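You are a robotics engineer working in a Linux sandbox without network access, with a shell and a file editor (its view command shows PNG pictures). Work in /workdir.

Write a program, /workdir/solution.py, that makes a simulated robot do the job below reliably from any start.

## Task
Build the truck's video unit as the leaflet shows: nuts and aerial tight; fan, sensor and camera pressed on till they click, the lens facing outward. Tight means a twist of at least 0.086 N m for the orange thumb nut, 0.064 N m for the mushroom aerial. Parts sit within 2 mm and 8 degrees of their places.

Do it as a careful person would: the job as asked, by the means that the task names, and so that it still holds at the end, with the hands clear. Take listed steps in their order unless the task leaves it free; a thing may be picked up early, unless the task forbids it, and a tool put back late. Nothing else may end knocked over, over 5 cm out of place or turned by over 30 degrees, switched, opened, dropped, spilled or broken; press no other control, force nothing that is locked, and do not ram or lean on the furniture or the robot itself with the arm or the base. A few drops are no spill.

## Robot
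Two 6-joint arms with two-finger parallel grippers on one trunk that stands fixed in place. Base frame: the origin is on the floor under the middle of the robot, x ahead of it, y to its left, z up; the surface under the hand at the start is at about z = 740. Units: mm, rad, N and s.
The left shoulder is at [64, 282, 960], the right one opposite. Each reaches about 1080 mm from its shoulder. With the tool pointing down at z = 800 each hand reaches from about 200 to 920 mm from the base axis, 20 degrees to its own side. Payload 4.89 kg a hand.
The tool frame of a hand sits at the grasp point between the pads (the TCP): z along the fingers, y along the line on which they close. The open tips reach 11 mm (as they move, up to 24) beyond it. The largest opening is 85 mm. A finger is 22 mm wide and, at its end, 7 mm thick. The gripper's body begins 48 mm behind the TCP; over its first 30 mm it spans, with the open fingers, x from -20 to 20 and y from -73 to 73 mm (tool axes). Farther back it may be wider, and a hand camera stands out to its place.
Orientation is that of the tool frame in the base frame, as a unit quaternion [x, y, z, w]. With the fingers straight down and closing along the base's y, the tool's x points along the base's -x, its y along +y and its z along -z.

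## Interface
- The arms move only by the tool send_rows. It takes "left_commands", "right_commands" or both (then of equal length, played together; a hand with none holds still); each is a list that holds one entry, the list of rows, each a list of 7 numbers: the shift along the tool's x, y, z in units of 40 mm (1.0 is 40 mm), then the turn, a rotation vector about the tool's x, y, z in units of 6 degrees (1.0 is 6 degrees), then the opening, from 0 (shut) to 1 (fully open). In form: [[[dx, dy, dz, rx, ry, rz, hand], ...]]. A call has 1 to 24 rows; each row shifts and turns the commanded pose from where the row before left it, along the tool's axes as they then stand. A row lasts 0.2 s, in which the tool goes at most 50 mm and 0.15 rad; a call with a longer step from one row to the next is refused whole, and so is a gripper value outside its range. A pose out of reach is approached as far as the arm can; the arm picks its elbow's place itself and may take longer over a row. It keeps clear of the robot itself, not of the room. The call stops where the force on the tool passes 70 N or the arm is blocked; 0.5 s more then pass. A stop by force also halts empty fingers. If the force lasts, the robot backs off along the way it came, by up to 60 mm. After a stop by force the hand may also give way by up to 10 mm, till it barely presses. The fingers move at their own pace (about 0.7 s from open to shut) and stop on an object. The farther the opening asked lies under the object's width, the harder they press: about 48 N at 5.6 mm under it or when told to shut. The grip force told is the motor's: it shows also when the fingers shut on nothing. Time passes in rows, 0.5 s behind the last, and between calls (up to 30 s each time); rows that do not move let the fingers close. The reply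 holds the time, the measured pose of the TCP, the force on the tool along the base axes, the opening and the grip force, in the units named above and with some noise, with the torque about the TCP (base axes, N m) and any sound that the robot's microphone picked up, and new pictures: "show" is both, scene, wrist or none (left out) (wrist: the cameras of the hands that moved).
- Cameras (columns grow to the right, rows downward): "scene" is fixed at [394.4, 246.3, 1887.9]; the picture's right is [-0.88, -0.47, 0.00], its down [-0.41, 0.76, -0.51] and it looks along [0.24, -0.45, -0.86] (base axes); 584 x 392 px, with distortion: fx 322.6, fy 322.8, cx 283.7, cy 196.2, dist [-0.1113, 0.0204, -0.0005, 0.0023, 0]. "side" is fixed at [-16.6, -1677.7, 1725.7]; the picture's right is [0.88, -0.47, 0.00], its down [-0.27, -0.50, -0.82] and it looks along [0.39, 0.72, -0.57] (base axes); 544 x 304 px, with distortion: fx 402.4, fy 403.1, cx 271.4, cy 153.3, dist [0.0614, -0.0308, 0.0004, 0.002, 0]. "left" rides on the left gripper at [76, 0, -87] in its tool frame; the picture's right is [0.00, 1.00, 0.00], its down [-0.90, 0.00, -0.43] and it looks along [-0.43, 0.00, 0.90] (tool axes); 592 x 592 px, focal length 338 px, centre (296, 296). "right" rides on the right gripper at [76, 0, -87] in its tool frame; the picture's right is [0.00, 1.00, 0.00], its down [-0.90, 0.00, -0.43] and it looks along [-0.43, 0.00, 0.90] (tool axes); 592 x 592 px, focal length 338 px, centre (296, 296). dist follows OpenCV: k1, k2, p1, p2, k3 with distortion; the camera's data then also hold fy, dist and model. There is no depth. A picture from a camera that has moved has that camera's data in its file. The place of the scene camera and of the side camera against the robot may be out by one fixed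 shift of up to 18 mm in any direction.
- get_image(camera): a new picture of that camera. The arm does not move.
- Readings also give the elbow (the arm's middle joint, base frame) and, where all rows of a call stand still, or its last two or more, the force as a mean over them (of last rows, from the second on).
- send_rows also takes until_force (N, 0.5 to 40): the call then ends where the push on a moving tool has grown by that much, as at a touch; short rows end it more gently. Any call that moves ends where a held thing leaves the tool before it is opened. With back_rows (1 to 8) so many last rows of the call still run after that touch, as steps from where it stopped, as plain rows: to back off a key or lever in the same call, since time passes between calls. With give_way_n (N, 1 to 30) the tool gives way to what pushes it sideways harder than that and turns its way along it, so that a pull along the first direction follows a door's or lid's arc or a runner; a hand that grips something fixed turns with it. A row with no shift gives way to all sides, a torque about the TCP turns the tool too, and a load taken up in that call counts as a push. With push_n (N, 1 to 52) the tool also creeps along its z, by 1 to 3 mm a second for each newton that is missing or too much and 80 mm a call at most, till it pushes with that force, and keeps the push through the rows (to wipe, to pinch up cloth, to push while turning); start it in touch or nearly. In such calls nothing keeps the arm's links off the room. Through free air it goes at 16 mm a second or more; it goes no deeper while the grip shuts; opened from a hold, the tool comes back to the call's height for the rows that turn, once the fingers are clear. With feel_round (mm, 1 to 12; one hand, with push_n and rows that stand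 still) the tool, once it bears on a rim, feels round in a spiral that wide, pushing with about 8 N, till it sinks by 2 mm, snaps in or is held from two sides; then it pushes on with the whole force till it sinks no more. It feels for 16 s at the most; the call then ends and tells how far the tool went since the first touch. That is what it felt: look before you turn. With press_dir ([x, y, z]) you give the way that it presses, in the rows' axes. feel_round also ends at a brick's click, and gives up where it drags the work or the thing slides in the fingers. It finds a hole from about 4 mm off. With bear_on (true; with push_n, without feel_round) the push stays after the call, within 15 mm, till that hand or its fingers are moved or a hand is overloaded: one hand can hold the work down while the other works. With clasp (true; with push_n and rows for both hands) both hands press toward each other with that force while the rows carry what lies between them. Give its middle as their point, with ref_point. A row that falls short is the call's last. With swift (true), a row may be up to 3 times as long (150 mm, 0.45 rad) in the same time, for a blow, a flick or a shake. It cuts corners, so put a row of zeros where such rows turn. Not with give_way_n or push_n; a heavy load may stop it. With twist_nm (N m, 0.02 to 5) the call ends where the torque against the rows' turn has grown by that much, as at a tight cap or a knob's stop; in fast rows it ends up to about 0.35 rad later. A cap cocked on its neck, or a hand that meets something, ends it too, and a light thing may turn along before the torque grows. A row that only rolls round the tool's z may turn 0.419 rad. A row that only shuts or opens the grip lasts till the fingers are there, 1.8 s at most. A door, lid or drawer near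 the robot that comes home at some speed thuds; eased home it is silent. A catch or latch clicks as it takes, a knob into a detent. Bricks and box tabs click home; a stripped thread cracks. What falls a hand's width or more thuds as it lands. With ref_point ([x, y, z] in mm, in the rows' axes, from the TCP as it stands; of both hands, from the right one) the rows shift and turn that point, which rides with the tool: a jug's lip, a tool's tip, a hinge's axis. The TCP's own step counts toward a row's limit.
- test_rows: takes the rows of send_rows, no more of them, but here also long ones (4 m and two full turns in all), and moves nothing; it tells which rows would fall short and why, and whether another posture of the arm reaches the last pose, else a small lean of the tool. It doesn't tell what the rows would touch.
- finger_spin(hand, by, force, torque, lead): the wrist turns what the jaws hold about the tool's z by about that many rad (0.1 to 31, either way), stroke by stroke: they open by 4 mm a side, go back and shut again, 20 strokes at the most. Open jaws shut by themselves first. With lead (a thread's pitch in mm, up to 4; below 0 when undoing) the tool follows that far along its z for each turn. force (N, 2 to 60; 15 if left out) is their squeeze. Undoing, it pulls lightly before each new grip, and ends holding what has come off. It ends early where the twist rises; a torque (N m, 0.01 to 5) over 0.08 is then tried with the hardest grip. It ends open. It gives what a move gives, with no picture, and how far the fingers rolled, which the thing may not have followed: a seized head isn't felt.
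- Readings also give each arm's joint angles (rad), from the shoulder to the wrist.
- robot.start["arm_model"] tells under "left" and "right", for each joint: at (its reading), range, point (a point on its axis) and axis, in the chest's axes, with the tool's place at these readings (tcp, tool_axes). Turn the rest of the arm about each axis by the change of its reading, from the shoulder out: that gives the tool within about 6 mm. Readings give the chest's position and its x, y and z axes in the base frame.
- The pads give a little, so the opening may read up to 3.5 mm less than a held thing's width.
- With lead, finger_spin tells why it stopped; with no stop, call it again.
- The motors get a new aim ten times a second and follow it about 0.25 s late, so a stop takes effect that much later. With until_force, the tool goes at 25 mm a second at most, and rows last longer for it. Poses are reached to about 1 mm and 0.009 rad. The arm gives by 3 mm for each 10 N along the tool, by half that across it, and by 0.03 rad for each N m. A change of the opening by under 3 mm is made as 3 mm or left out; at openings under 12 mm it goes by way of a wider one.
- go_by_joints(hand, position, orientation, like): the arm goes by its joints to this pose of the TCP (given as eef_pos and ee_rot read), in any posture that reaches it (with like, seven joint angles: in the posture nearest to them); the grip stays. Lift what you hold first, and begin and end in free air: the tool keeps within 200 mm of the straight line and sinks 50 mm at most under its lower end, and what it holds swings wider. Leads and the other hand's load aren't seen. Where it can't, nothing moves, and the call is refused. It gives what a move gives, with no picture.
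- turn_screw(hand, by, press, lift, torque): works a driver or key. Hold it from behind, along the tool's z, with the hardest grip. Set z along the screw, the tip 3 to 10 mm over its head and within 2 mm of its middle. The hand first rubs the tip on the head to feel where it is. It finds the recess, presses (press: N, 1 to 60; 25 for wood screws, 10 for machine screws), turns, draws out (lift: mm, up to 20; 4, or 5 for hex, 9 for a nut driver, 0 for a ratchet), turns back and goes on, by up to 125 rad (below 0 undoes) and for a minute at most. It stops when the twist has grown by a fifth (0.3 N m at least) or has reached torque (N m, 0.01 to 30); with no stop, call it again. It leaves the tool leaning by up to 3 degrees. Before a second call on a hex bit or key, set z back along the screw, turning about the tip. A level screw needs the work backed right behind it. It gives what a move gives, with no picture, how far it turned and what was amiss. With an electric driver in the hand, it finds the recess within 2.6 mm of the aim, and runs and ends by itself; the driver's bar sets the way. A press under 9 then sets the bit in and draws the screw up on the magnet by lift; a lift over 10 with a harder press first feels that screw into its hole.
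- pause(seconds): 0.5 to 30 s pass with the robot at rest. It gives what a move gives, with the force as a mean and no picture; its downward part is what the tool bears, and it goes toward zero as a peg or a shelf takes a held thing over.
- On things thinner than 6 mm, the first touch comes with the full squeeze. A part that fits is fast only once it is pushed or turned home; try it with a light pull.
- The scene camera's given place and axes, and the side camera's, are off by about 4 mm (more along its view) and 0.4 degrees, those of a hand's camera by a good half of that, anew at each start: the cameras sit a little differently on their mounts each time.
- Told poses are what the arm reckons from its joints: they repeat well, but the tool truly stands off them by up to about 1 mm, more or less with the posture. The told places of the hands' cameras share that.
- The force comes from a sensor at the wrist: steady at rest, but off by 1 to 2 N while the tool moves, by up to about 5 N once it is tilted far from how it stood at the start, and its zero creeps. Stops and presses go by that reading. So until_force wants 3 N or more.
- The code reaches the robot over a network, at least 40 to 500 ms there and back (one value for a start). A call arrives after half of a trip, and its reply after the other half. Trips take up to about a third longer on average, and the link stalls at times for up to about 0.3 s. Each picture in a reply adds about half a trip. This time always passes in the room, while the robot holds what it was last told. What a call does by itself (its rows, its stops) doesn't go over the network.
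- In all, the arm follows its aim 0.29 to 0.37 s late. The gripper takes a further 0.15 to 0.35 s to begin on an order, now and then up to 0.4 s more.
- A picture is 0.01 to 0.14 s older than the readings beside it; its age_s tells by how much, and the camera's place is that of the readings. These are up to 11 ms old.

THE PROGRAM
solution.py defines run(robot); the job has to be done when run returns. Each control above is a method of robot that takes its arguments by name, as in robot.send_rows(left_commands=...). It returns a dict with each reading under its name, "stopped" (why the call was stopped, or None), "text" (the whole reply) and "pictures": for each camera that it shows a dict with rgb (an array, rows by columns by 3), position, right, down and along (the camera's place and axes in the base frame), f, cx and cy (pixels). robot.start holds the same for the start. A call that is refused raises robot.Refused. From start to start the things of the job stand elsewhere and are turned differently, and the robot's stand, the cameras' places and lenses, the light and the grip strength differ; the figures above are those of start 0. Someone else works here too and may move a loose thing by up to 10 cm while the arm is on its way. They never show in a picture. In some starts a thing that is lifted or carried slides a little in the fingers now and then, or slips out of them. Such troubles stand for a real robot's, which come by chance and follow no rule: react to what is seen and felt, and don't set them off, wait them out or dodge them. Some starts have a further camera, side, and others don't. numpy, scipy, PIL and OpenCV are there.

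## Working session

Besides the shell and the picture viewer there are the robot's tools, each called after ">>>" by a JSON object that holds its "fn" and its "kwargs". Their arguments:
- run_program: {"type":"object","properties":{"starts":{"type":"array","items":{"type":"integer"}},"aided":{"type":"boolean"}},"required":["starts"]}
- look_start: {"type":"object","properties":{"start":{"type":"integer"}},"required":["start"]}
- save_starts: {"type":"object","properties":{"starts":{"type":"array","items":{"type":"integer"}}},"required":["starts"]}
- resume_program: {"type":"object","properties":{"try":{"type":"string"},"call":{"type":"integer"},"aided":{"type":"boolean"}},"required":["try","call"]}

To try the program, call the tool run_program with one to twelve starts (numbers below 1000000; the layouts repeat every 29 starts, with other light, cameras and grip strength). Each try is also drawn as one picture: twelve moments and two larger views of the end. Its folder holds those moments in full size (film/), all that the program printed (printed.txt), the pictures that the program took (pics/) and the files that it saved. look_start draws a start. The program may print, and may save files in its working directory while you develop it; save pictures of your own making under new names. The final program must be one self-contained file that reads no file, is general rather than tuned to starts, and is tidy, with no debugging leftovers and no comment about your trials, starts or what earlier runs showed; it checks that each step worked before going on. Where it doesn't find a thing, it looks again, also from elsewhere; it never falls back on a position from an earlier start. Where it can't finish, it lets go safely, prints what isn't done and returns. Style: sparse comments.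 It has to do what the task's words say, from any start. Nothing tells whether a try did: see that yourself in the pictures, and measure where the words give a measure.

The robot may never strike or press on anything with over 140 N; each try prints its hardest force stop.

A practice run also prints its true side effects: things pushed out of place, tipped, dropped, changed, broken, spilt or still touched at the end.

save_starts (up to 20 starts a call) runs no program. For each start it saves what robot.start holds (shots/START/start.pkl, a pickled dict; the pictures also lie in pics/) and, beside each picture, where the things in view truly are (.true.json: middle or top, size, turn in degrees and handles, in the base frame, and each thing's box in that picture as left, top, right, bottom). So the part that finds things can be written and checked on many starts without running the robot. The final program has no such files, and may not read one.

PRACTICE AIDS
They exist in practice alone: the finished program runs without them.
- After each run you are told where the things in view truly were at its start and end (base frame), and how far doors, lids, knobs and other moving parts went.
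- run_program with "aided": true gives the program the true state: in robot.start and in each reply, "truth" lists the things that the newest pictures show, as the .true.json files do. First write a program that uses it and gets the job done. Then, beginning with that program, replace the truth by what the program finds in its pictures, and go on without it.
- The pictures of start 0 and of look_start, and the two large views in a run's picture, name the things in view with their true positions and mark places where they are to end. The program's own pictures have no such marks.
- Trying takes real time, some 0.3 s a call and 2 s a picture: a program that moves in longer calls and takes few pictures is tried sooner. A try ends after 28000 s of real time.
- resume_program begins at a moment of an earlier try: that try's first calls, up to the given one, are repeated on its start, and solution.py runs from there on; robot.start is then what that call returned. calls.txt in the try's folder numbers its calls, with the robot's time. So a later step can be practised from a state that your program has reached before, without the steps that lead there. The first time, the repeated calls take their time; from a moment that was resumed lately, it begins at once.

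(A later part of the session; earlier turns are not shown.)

View /workdir/v/a.png

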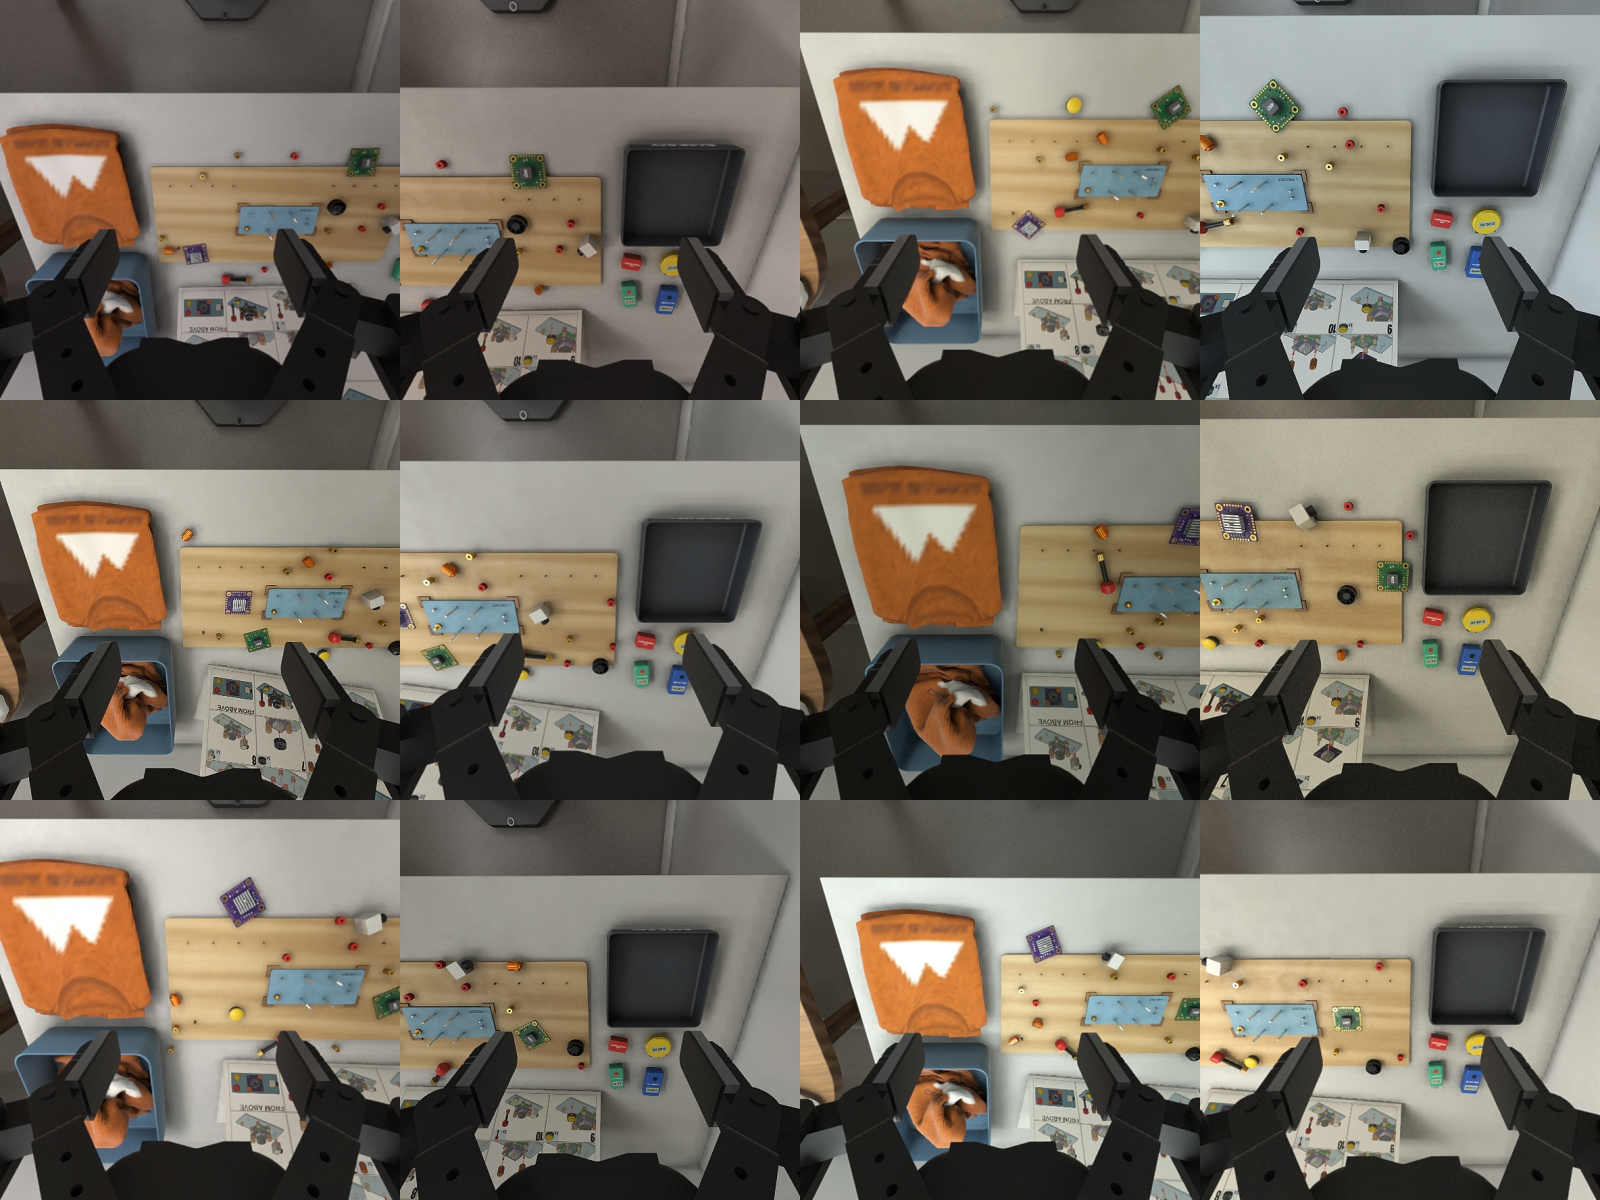

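```bash
cd /workdir; cat > lib0.py <<'E'
import numpy as np, cv2, pickle
from scipy.spatial.transform import Rotation as Rot
DOWN=np.diag([-1.,1.,-1.])
def rz(a): return Rot.from_rotvec([0,0,a]).as_matrix()
def ry(a): return Rot.from_rotvec([0,a,0]).as_matrix()
def rx(a): return Rot.from_rotvec([a,0,0]).as_matrix()
class Arm:
    def __init__(s,robot,side):
        s.r=robot; s.side=side; s.upd(robot.start); s.g=min(1,s.last[side+'_opening']/85)
    def upd(s,o):
        s.last=o
        s.p=np.array(o[s.side+'_eef_pos'],float); s.R=Rot.from_quat(o[s.side+'_ee_rot']).as_matrix()
    def rows(s,p,R,g,step=45,ang=0.14):
        rv=Rot.from_matrix(s.R.T@R).as_rotvec(); d=np.array(p)-s.p
        n=int(max(1,np.ceil(np.linalg.norm(d)/step),np.ceil(np.linalg.norm(rv)/ang)))
        out=[];Rc=s.R
        for i in range(n):
            out.append([*(Rc.T@d/n/40),*(rv/n/np.radians(6)),g]); Rc=Rc@Rot.from_rotvec(rv/n).as_matrix()
        return [[float(x) for x in r] for r in out]
    def send(s,rows,**k):
        o=s.r.send_rows(**{s.side+'_commands':[rows]},**k); s.upd(o); return o
    def go(s,p,R=None,g=None,step=45,**k):
        if R is None: R=s.R
        if g is not None: s.g=g
        rows=s.rows(p,R,s.g,step)
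        for i in range(0,len(rows),24): o=s.send(rows[i:i+24],**k)
        return o
    def pic(s):
        o=s.r.get_image(camera=s.side); return o['pictures'][s.side]
E
cat lib0.py > solution.py; cat >> solution.py <<'E'
def run(robot):
    L=Arm(robot,'left');R=Arm(robot,'right')
    L.go([480,420,1050],DOWN)
    for p,t in [([740,70,1030],35),([800,-20,1020],30),([800,170,1020],30),([830,-20,900],35),([830,170,900],35),([830,70,900],35),([830,70,1020],35)]:
        o=R.go(p,ry(-np.radians(t))@DOWN); print(p,R.p,o['stopped'])
        R.pic()
    R.go([700,50,900],DOWN);R.pic()
    for p,y,t in [([700,50,830],0,0),([680,50,830],0,25),([700,0,820],0,0),([700,100,820],0,0),([700,50,830],90,0),([700,50,830],-90,0)]:
        o=R.go(p,rz(np.radians(y))@ry(np.radians(t))@DOWN); print(p,R.p,o['stopped'])
        R.pic()
    print(o['text'])
E
```

```text
(no output)
```

>>> {"fn": "run_program", "kwargs": {"starts": [0], "aided": true}}

```text
start 0: the program ran to its end; ended at 36 s after 29 calls; force stops 0; side effects: none; picture: runs/003_start0/film.png
truly, at the start (base frame, mm): red grommet middle [583.0, 67.0, 745.0], turned -33.0 degrees; brass standoff middle [617.0, -99.0, 753.0], turned 111.0 degrees; red grommet middle [850.0, 45.0, 745.0], turned -93.0 degrees; brass standoff middle [739.0, 161.0, 753.0], turned -113.0 degrees; red grommet middle [735.0, 232.0, 751.0], turned -102.0 degrees; brass standoff middle [582.0, -37.0, 747.0], turned 39.0 degrees; red grommet middle [683.0, 255.0, 751.0], turned -117.0 degrees; brass standoff middle [756.0, -184.0, 753.0], turned -20.0 degrees; green power board middle [594.0, 195.0, 751.0], turned 1.0 degrees; purple transmitter board middle [803.0, -112.0, 756.0], turned -171.0 degrees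; orange thumb nut middle [835.0, 184.0, 750.0], turned 26.0 degrees; orange thumb nut middle [788.0, -170.0, 754.0], turned -3.0 degrees; round fan middle [684.0, 166.0, 751.0], turned 177.0 degrees; white camera middle [723.0, 280.0, 760.0], turned 127.0 degrees; yellow position sensor middle [836.0, 90.0, 750.0], turned 49.0 degrees; mushroom aerial middle [876.0, -19.0, 749.0], turned -171.0 degrees
truly, at the end (base frame, mm): red grommet middle [583.0, 67.0, 745.0], turned -33.0 degrees; brass standoff middle [617.0, -99.0, 753.0], turned 111.0 degrees; red grommet middle [850.0, 45.0, 745.0], turned -93.0 degrees; brass standoff middle [739.0, 161.0, 753.0], turned -113.0 degrees; red grommet middle [735.0, 232.0, 751.0], turned -102.0 degrees; red grommet middle [683.0, 255.0, 751.0], turned -117.0 degrees; green power board middle [594.0, 195.0, 751.0], turned 1.0 degrees; purple transmitter board middle [803.0, -112.0, 756.0], turned -171.0 degrees; orange thumb nut middle [835.0, 184.0, 750.0], turned 26.0 degrees; orange thumb nut middle [788.0, -170.0, 754.0], turned -3.0 degrees; round fan middle [684.0, 166.0, 751.0], turned 177.0 degrees; white camera middle [723.0, 280.0, 760.0], turned 127.0 degrees; yellow position sensor middle [836.0, 90.0, 750.0], turned 49.0 degrees; mushroom aerial middle [876.0, -19.0, 749.0], turned -171.0 degrees; roof mount middle [715.0, 55.0, 768.0], turned -90.0 degrees; video kit board middle [715.0, 55.0, 747.0], turned -90.0 degrees
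[740, 70, 1030] [ 739.6   69.6 1029.6] None
[800, -20, 1020] [ 801.1  -19.5 1020.9] None
[800, 170, 1020] [ 800.2  170.4 1018.7] None
[830, -20, 900] [829.8 -20.9 901. ] None
[830, 170, 900] [831.5 170.3 899.2] None
[830, 70, 900] [828.8  71.3 900.4] None
[830, 70, 1020] [ 830.    69.4 1019.5] None
[700, 50, 830] [699.9  49.8 829.5] None
[680, 50, 830] [679.9  49.  830. ] None
[700, 0, 820] [ 7.002e+02 -2.000e-01  8.197e+02] None
[700, 100, 820] [700.2 100.4 820.7] None
[700, 50, 830] [700.1  50.4 830.2] None
[700, 50, 830] [699.9  50.4 829.2] None
t: 35.9
left_eef_pos: [479.5, 419.7, 1050.2]
left_ee_rot: [0.0, 1.0, 0.0, 0.0]
left_contact_force: [0.5, -0.5, 0.1]
left_ft_torque: [0.08, 0.05, -0.03]
left_opening: 85.1
left_finger_force: 0.0
left_joint angles: [-0.325, -0.202, 0.0, 1.99, 1.787, 1.571, -0.325]
left_elbow: [-19.0, 386.0, 1375.9]
right_eef_pos: [699.9, 50.4, 829.2]
right_ee_rot: [0.706, 0.708, -0.002, 0.002]
right_contact_force: [-0.1, -0.1, 0.5]
right_ft_torque: [0.01, -0.01, -0.01]
right_opening: 85.1
right_finger_force: 0.0
right_joint angles: [0.466, 0.874, 0.0, 1.119, 1.991, 1.576, 2.035]
right_elbow: [348.0, -267.2, 1231.8]
right joints allow a turn about the tool's z of: [0.873, -5.061]
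chest position: [0.2, -0.1, 960.1]
chest axes: [[1.0, 0.0, 0.0], [0.0, 1.0, 0.0], [0.0, 0.0, 1.0]]
```

```bash
cd /workdir; ls runs/003_start0 runs/003_start0/*/; cat runs/003_start0/calls.txt | head -40; cat > mont.py <<'E'
import sys,cv2,numpy as np
# mont.py out scale cols rot files...
out,sc,cols,rot=sys.argv[1],float(sys.argv[2]),int(sys.argv[3]),int(sys.argv[4])
ims=[]
for f in sys.argv[5:]:
    a=cv2.imread(f)
    if rot: a=a[::-1,::-1].copy()
    a=cv2.resize(a,None,fx=sc,fy=sc,interpolation=cv2.INTER_CUBIC if sc>1 else cv2.INTER_AREA)
    cv2.putText(a,f.split('/')[-1][:-4],(5,15),0,0.5,(0,255,255),1); ims.append(a)
h=max(i.shape[0] for i in ims);w=max(i.shape[1] for i in ims)
ims=[np.pad(i,((0,h-i.shape[0]),(0,w-i.shape[1]),(0,0))) for i in ims]
while len(ims)%cols: ims.append(ims[0]*0)
cv2.imwrite(out,np.vstack([np.hstack(ims[i:i+cols]) for i in range(0,len(ims),cols)]))
E
python3 mont.py v/a.png 0.8 3 1 $(ls runs/003_start0/pics/*right.png | sed -n 2,7p)
```

```text
runs/003_start0:
calls.txt
film
film.png
pics
printed.txt
solution.py

runs/003_start0/film/:
00_0s.png
01_5s.png
02_5s.png
03_13s.png
04_19s.png
05_19s.png
06_25s.png
07_25s.png
08_30s.png
09_36s.png
10_36s.png
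11_36s.png

runs/003_start0/pics/:
000_left.json
000_left.png
000_right.json
000_right.png
000_scene.json
000_scene.png
000_side.json
000_side.png
003_right.json
003_right.png
006_right.json
006_right.png
008_right.json
008_right.png
010_right.json
010_right.png
013_right.json
013_right.png
015_right.json
015_right.png
017_right.json
017_right.png
020_right.json
020_right.png
022_right.json
022_right.png
024_right.json
024_right.png
027_right.json
027_right.png
029_right.json
029_right.png
032_right.json
032_right.png
035_right.json
035_right.png
1 1.6 s send_rows
2 3.7 s send_rows
3 3.8 s get_image
4 5.3 s send_rows
5 5.4 s get_image
6 7.5 s send_rows
7 7.7 s get_image
8 9.8 s send_rows
9 9.9 s get_image
10 12.8 s send_rows
11 12.9 s get_image
12 15.4 s send_rows
13 15.6 s get_image
14 17.0 s send_rows
15 17.2 s get_image
16 19.1 s send_rows
17 19.2 s get_image
18 20.5 s send_rows
19 20.7 s get_image
20 23.3 s send_rows
21 23.4 s get_image
22 25.1 s send_rows
23 25.3 s get_image
24 26.8 s send_rows
25 26.9 s get_image
26 30.2 s send_rows
27 30.4 s get_image
28 35.9 s send_rows
29 36.0 s get_image
```

View /workdir/v/a.png

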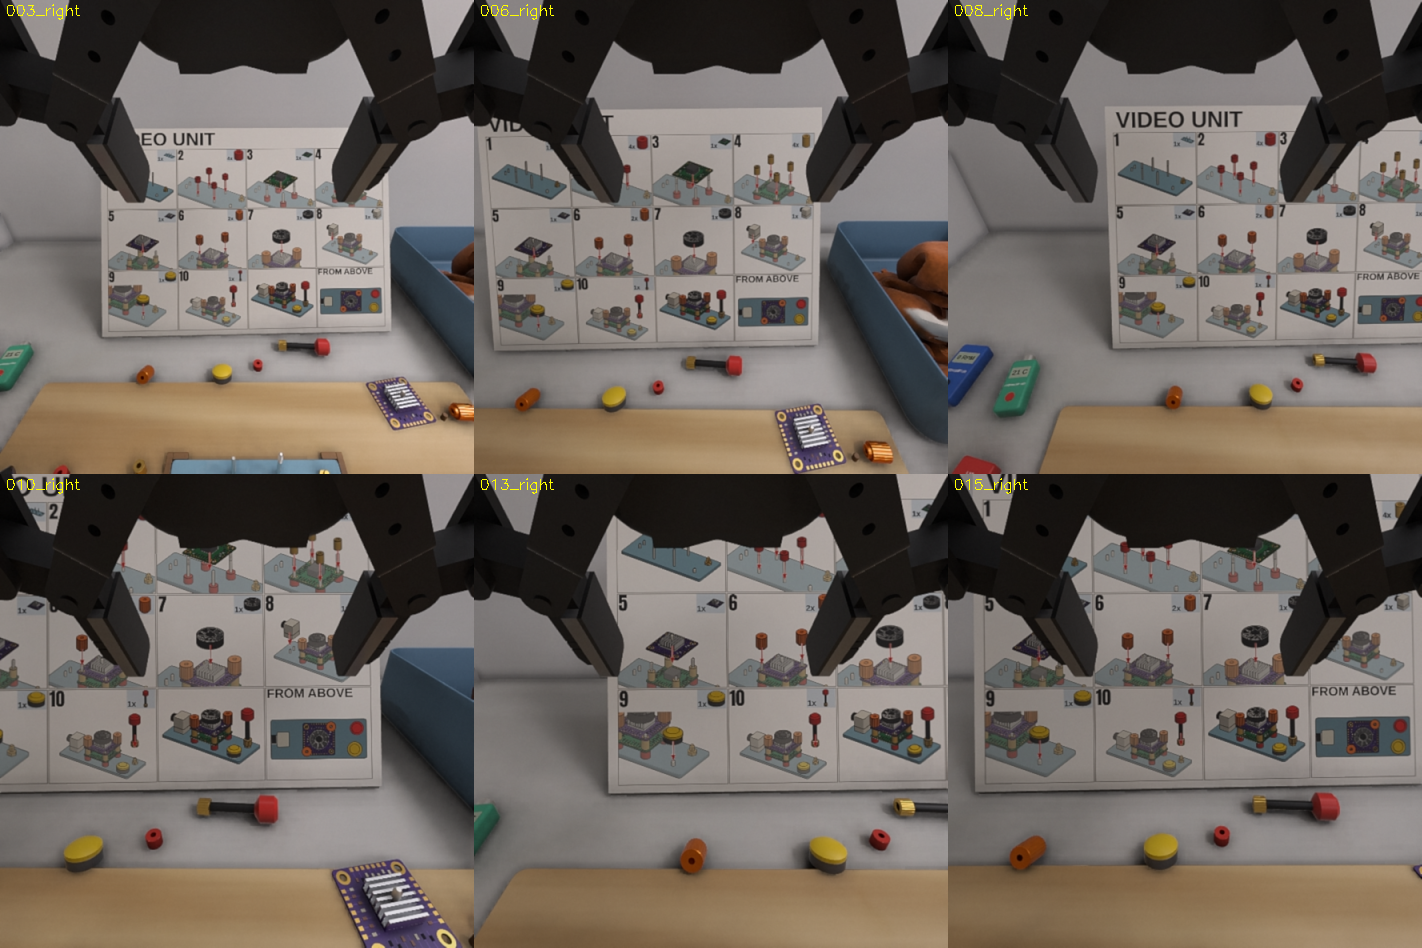

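```bash
cd /workdir; python3 mont.py v/a.png 1 3 1 $(ls runs/003_start0/pics/*right.png | sed -n 10,15p)
```

```text
(no output)
```

View /workdir/v/a.png

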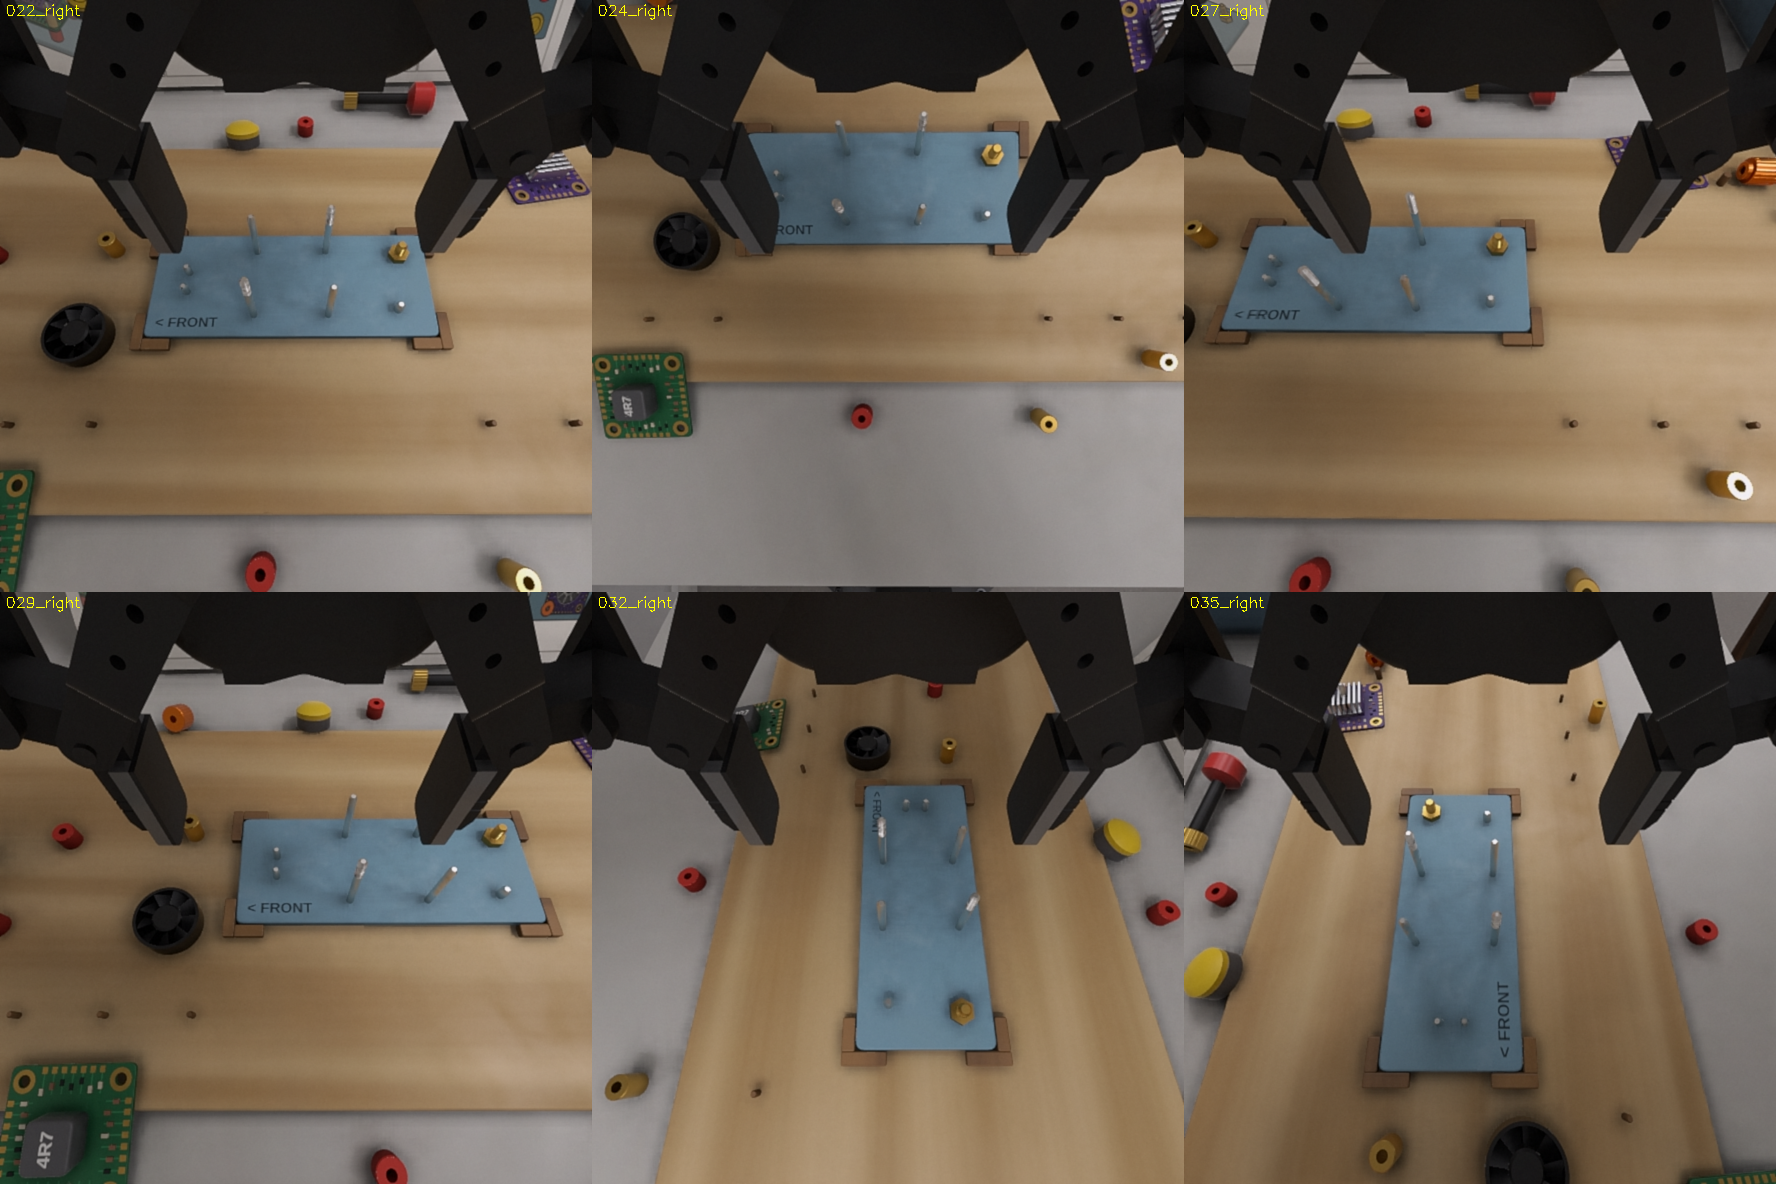

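```bash
cd /workdir; cat lib0.py > solution.py; cat >> solution.py <<'E'
def run(robot):
    L=Arm(robot,'left');R=Arm(robot,'right')
    L.go([480,420,1050],DOWN)
    R.go([740,70,1030],ry(-np.radians(35))@DOWN)
    for p,t in [([880,-20,880],40),([880,65,880],40),([880,160,880],40),([930,160,960],40),([930,65,960],40),([930,-20,960],40)]:
        o=R.go(p,ry(-np.radians(t))@DOWN); print(p,R.p,o['stopped'])
        R.pic()
    R.go([760,-20,960],DOWN)
    for p,y,t in [([790,-130,800],0,0),([860,-10,800],0,0),([830,90,795],0,0),([830,184,795],0,0),([715,270,810],0,0),([675,170,800],0,0),([590,190,800],0,0),([590,-60,800],0,0),([660,55,800],0,-30)]:
        R.go([R.p[0],R.p[1],860])
        R.go([p[0],p[1],860],rz(np.radians(y))@ry(np.radians(t))@DOWN)
        o=R.go(p,rz(np.radians(y))@ry(np.radians(t))@DOWN); print(p,R.p,o['stopped'])
        o=robot.get_image(camera='right')
    print(o.keys())
    print(o['truth'])
E
```

```text
(no output)
```

>>> {"fn": "run_program", "kwargs": {"starts": [0], "aided": true}}

```text
start 0: the program ran to its end; ended at 53 s after 51 calls; force stops 0; side effects: none; picture: runs/004_start0/film.png
truly, at the start (base frame, mm): red grommet middle [583.0, 67.0, 745.0], turned -33.0 degrees; brass standoff middle [617.0, -99.0, 753.0], turned 111.0 degrees; red grommet middle [850.0, 45.0, 745.0], turned -93.0 degrees; brass standoff middle [739.0, 161.0, 753.0], turned -113.0 degrees; red grommet middle [735.0, 232.0, 751.0], turned -102.0 degrees; brass standoff middle [582.0, -37.0, 747.0], turned 39.0 degrees; red grommet middle [683.0, 255.0, 751.0], turned -117.0 degrees; brass standoff middle [756.0, -184.0, 753.0], turned -20.0 degrees; green power board middle [594.0, 195.0, 751.0], turned 1.0 degrees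; purple transmitter board middle [803.0, -112.0, 756.0], turned -171.0 degrees; orange thumb nut middle [835.0, 184.0, 750.0], turned 26.0 degrees; orange thumb nut middle [788.0, -170.0, 754.0], turned -3.0 degrees; round fan middle [684.0, 166.0, 751.0], turned 177.0 degrees; white camera middle [723.0, 280.0, 760.0], turned 127.0 degrees; yellow position sensor middle [836.0, 90.0, 750.0], turned 49.0 degrees; mushroom aerial middle [876.0, -19.0, 749.0], turned -171.0 degrees
truly, at the end (base frame, mm): red grommet middle [583.0, 67.0, 745.0], turned -33.0 degrees; red grommet middle [850.0, 45.0, 745.0], turned -93.0 degrees; brass standoff middle [739.0, 161.0, 753.0], turned -113.0 degrees; red grommet middle [735.0, 232.0, 751.0], turned -102.0 degrees; red grommet middle [683.0, 255.0, 751.0], turned -117.0 degrees; green power board middle [594.0, 195.0, 751.0], turned 1.0 degrees; purple transmitter board middle [803.0, -112.0, 756.0], turned -171.0 degrees; orange thumb nut middle [835.0, 184.0, 750.0], turned 26.0 degrees; round fan middle [684.0, 166.0, 751.0], turned 177.0 degrees; white camera middle [723.0, 280.0, 760.0], turned 127.0 degrees; yellow position sensor middle [836.0, 90.0, 750.0], turned 49.0 degrees; mushroom aerial middle [876.0, -19.0, 749.0], turned -171.0 degrees; roof mount middle [715.0, 55.0, 768.0], turned -90.0 degrees; video kit board middle [715.0, 55.0, 747.0], turned -90.0 degrees; transponder middle [765.0, 360.0, 748.0], turned -102.0 degrees; video unit leaflet middle [996.0, 57.0, 873.0], turned -89.0 degrees

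[590, 190, 800] [589.9 190.4 800.1] None
[590, -60, 800] [590.5 -60.2 800. ] None
[660, 55, 800] [660.5  55.  799.5] None
dict_keys(['stopped', 'text', 'taken', 'truth', 'pictures'])
[{'name': 'red grommet', 'centre': [583.0, 67.0, 745.0], 'size': [12.0, 11.0, 10.0], 'yaw': -33.0, 'tilt': 0, 'foot_top_z': [740.0, 750.0]}, {'name': 'red grommet', 'centre': [850.0, 45.0, 745.0], 'size': [12.0, 11.0, 10.0], 'yaw': -93.0, 'tilt': 0, 'foot_top_z': [740.0, 750.0]}, {'name': 'brass standoff', 'centre': [739.0, 161.0, 753.0], 'size': [10.0, 10.0, 14.0], 'yaw': -113.0, 'tilt': 0, 'foot_top_z': [746.0, 760.0]}, {'name': 'red grommet', 'centre': [735.0, 232.0, 751.0], 'size': [12.0, 11.0, 10.0], 'yaw': -102.0, 'tilt': 0, 'foot_top_z': [746.0, 756.0]}, {'name': 'red grommet', 'centre': [683.0, 255.0, 751.0], 'size': [12.0, 11.0, 10.0], 'yaw': -117.0, 'tilt': 0, 'foot_top_z': [746.0, 756.0]}, {'name': 'green power board', 'centre': [594.0, 195.0, 751.0], 'size': [52.0, 52.0, 13.0], 'yaw': 1.0, 'tilt': 10, 'foot_top_z': [740.0, 762.0]}, {'name': 'purple transmitter board', 'centre': [803.0, -112.0, 756.0], 'size': [52.0, 52.0, 20.0], 'yaw': -171.0, 'tilt': 0, 'foot_top_z': [746.0, 766.0]}, {'name': 'orange thumb nut', 'centre': [835.0, 184.0, 750.0], 'size': [16.0, 16.0, 20.0], 'yaw': 26.0, 'tilt': 59, 'foot_top_z': [736.0, 764.0]}, {'name': 'round fan', 'centre': [684.0, 166.0, 751.0], 'size': [32.0, 32.0, 11.0], 'yaw': 177.0, 'tilt': 0, 'foot_top_z': [746.0, 757.0]}, {'name': 'white camera', 'centre': [723.0, 280.0, 760.0], 'size': [30.0, 24.0, 28.0], 'yaw': 127.0, 'tilt': 0, 'foot_top_z': [746.0, 774.0]}, {'name': 'yellow position sensor', 'centre': [836.0, 90.0, 750.0], 'size': [24.0, 24.0, 14.0], 'yaw': 49.0, 'tilt': 19, 'foot_top_z': [738.0, 763.0]}, {'name': 'mushroom aerial',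 'centre': [876.0, -19.0, 749.0], 'size': [22.0, 22.0, 67.0], 'yaw': -171.0, 'tilt': 86, 'foot_top_z': [733.0, 765.0]}, {'name': 'roof mount', 'centre': [715.0, 55.0, 768.0], 'size': [156.0, 64.0, 45.0], 'yaw': -90.0, 'tilt': 0, 'foot_top_z': [746.0, 791.0]}, {'name': 'video kit board', 'centre': [715.0, 55.0, 747.0], 'size': [500.0, 224.0, 14.0], 'yaw': -90.0, 'tilt': 0, 'foot_top_z': [740.0, 754.0]}, {'name': 'transponder', 'centre': [765.0, 360.0, 748.0], 'size': [34.0, 26.0, 17.0], 'yaw': -102.0, 'tilt': 0, 'foot_top_z': [740.0, 757.0]}, {'name': 'video unit leaflet', 'centre': [996.0, 57.0, 873.0], 'size': [420.0, 193.0, 265.0], 'yaw': -89.0, 'tilt': 0, 'foot_top_z': [740.0, 1005.0]}]
```

```bash
cd /workdir; python3 mont.py v/a.png 1 3 1 $(ls runs/004_start0/pics/*right.png | sed -n 2,7p); python3 mont.py v/b.png 1 3 1 $(ls runs/004_start0/pics/*right.png | sed -n 8,16p)
```

```text
(no output)
```

View /workdir/v/a.png

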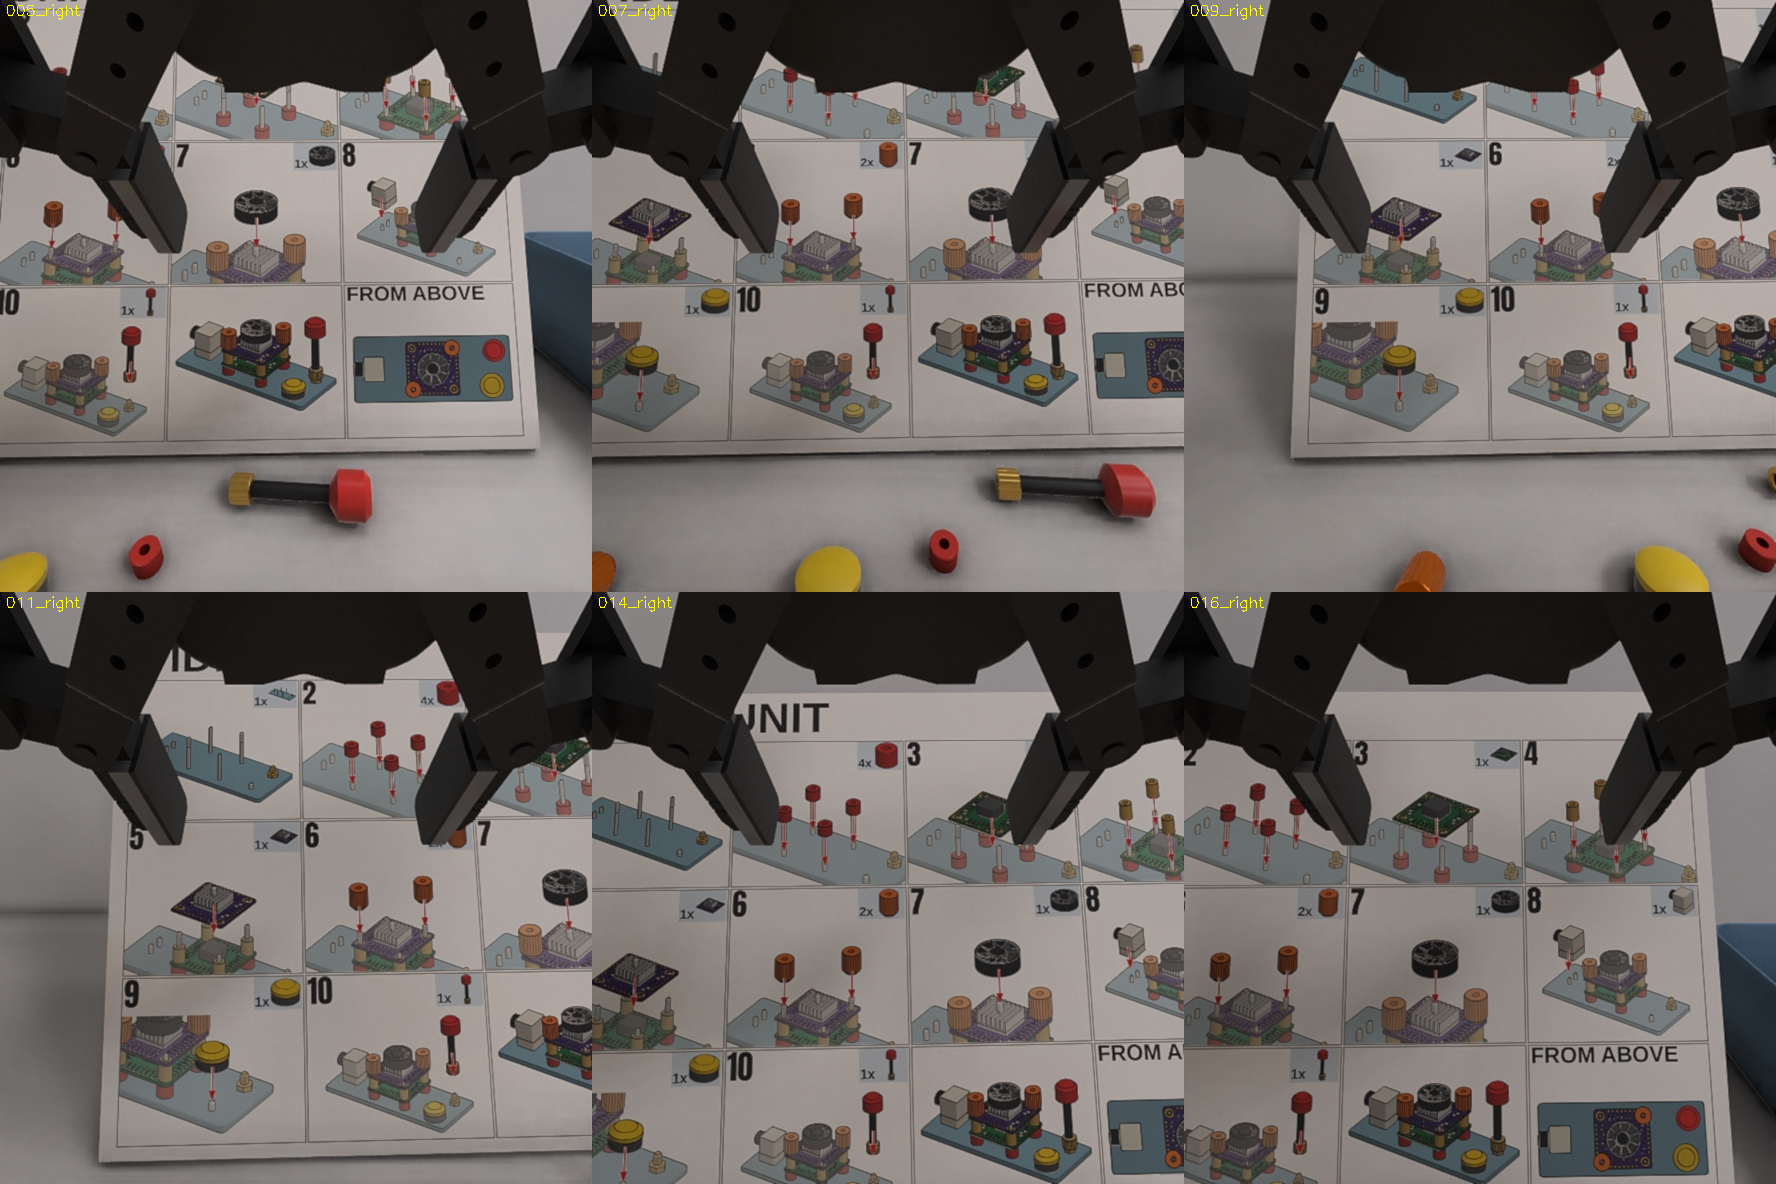

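View /workdir/v/b.png

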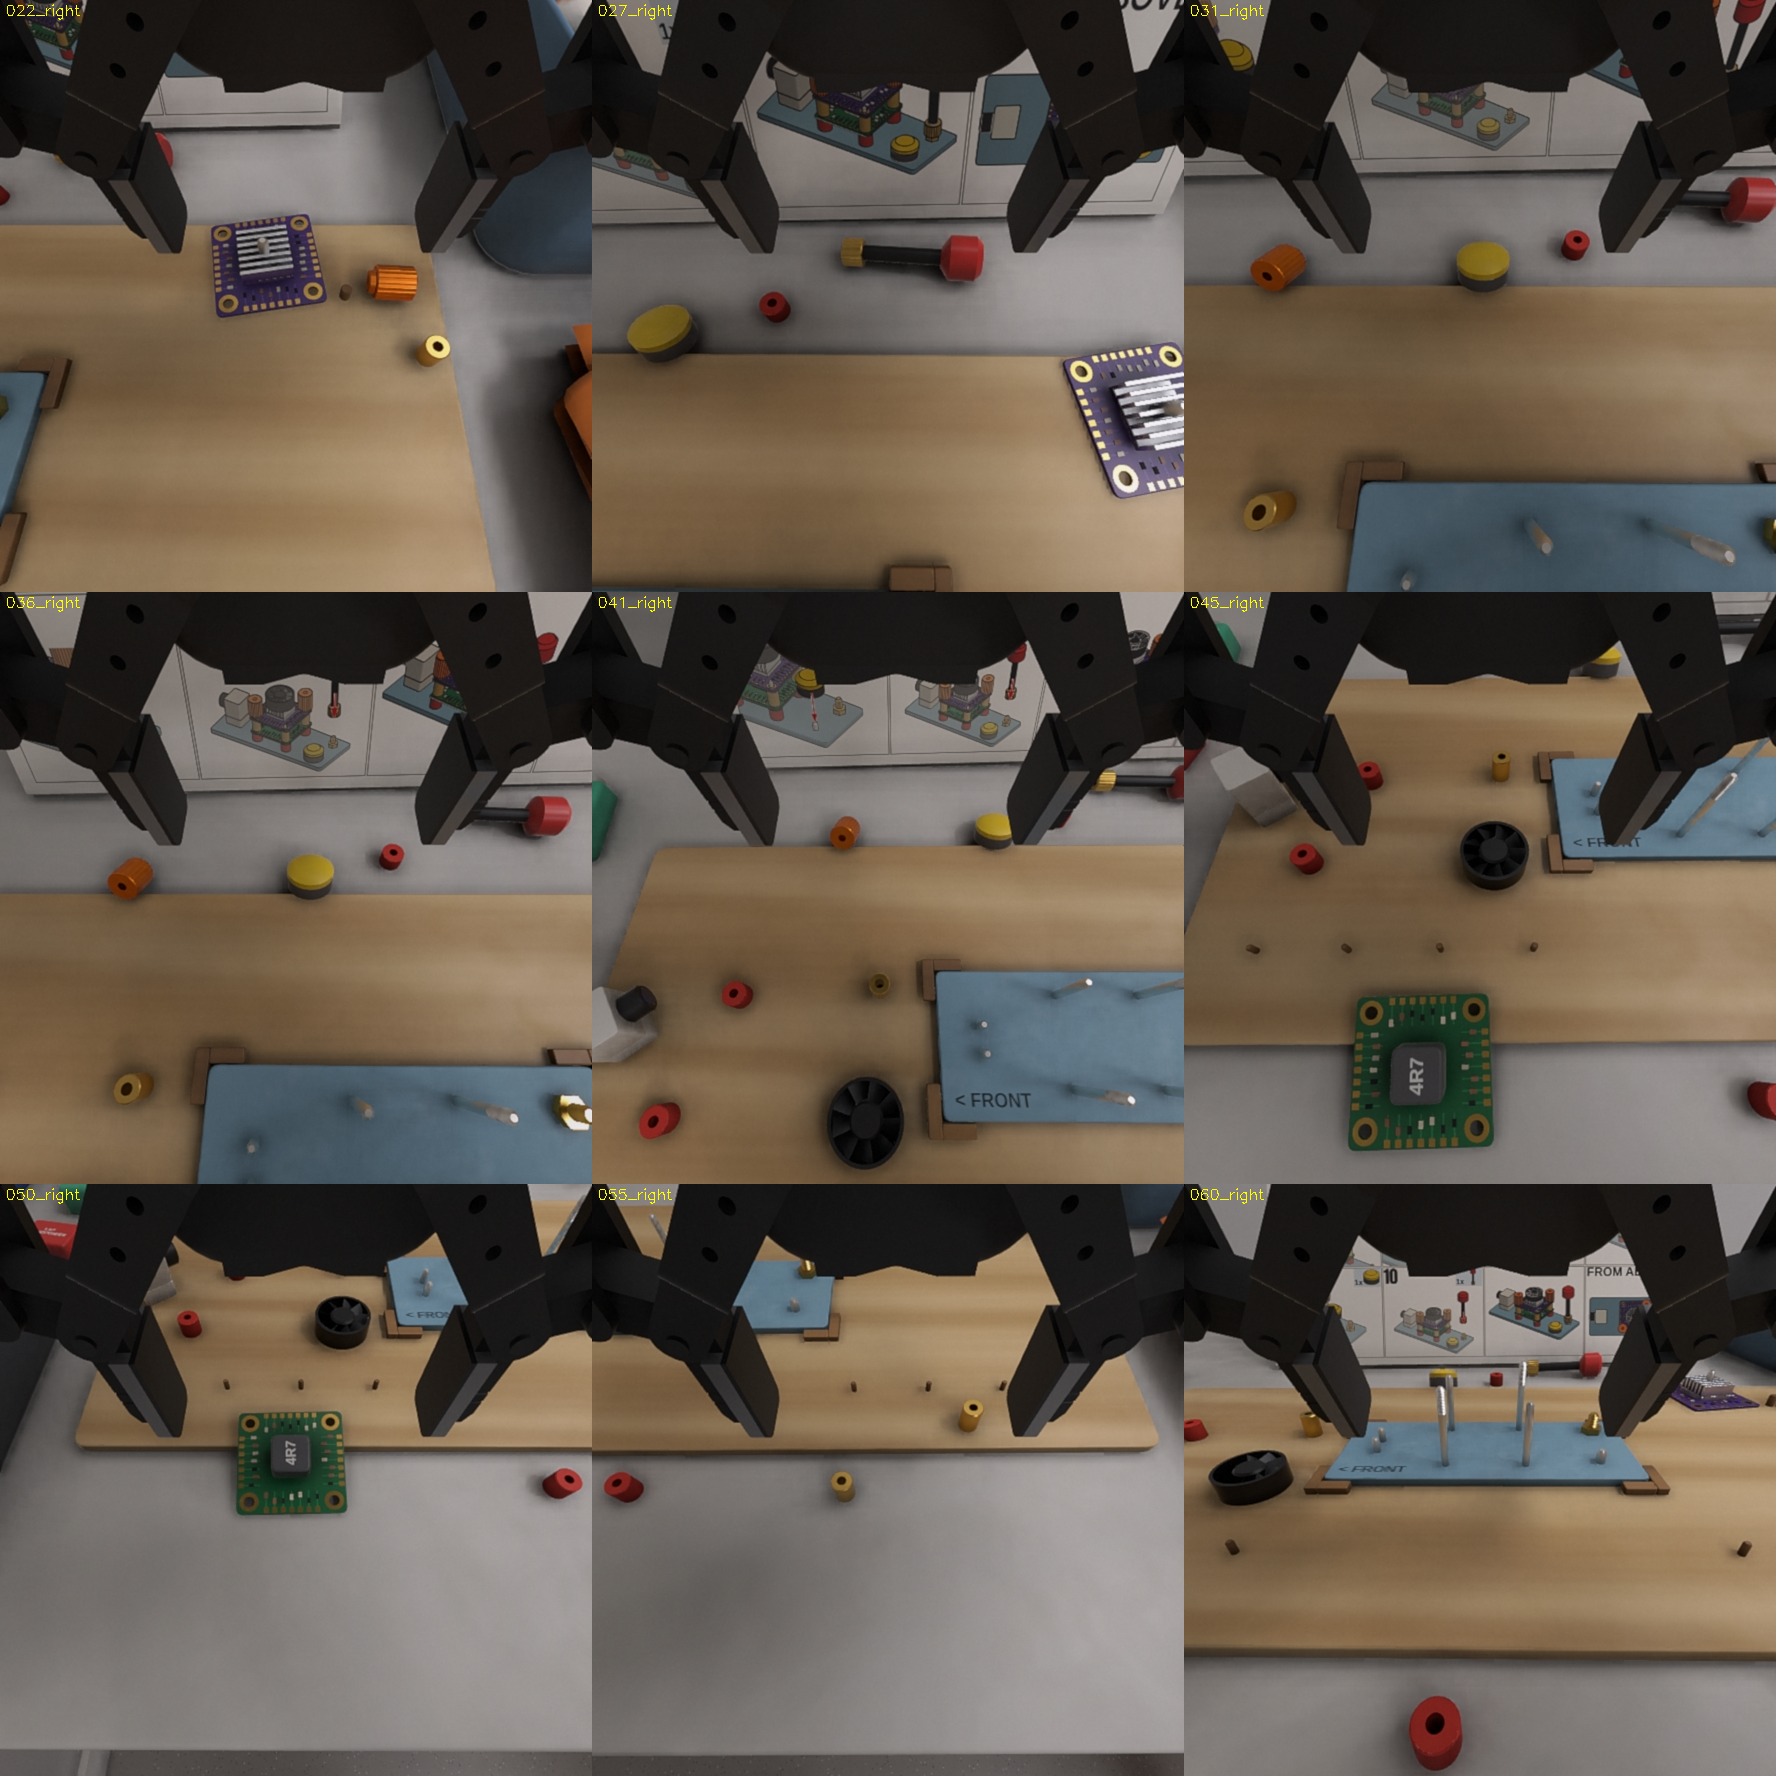

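View /workdir/runs/004_start0/film.png

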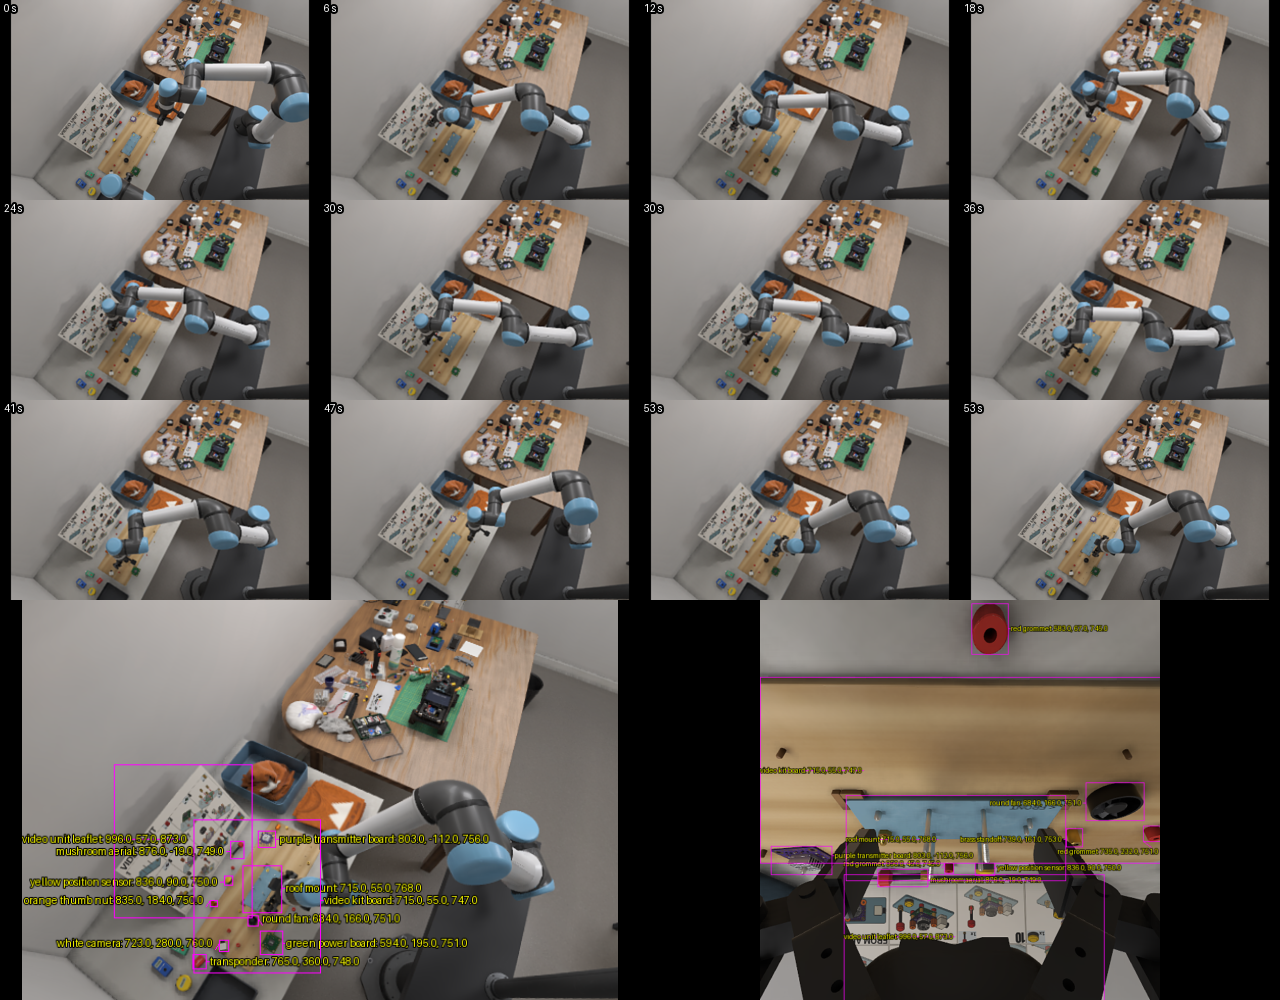

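```bash
cd /workdir; cat > crop.py <<'E'
import sys,cv2,numpy as np
# crop.py out scale cols  file:cx:cy:half[:gain] ... (coordinates in the 180-degree rotated picture)
out,sc,cols=sys.argv[1],float(sys.argv[2]),int(sys.argv[3])
ims=[]
for s in sys.argv[4:]:
    p=s.split(':'); a=cv2.imread(p[0])[::-1,::-1]; x,y,h=map(int,p[1:4]); g=float(p[4]) if len(p)>4 else 1
    a=np.pad(a,((h,h),(h,h),(0,0)))[y:y+2*h,x:x+2*h]
    a=np.clip(a*g,0,255).astype(np.uint8)
    n=int(sc); a=cv2.resize(a,(n,n),interpolation=cv2.INTER_CUBIC); ims.append(a)
while len(ims)%cols: ims.append(ims[0]*0)
cv2.imwrite(out,np.vstack([np.hstack(ims[i:i+cols]) for i in range(0,len(ims),cols)]))
E
P=runs/004_start0/pics; python3 crop.py v/a.png 400 4 $P/005_right.png:432:368:45:1.6 $P/005_right.png:256:345:50:1.6 $P/016_right.png:252:225:55:1.6 $P/011_right.png:213:320:55:1.6 $P/016_right.png:80:400:60:1.6 $P/022_right.png:268:265:62:1.2 $P/022_right.png:392:283:35 $P/045_right.png:237:480:85:1.5
```

```text
(no output)
```

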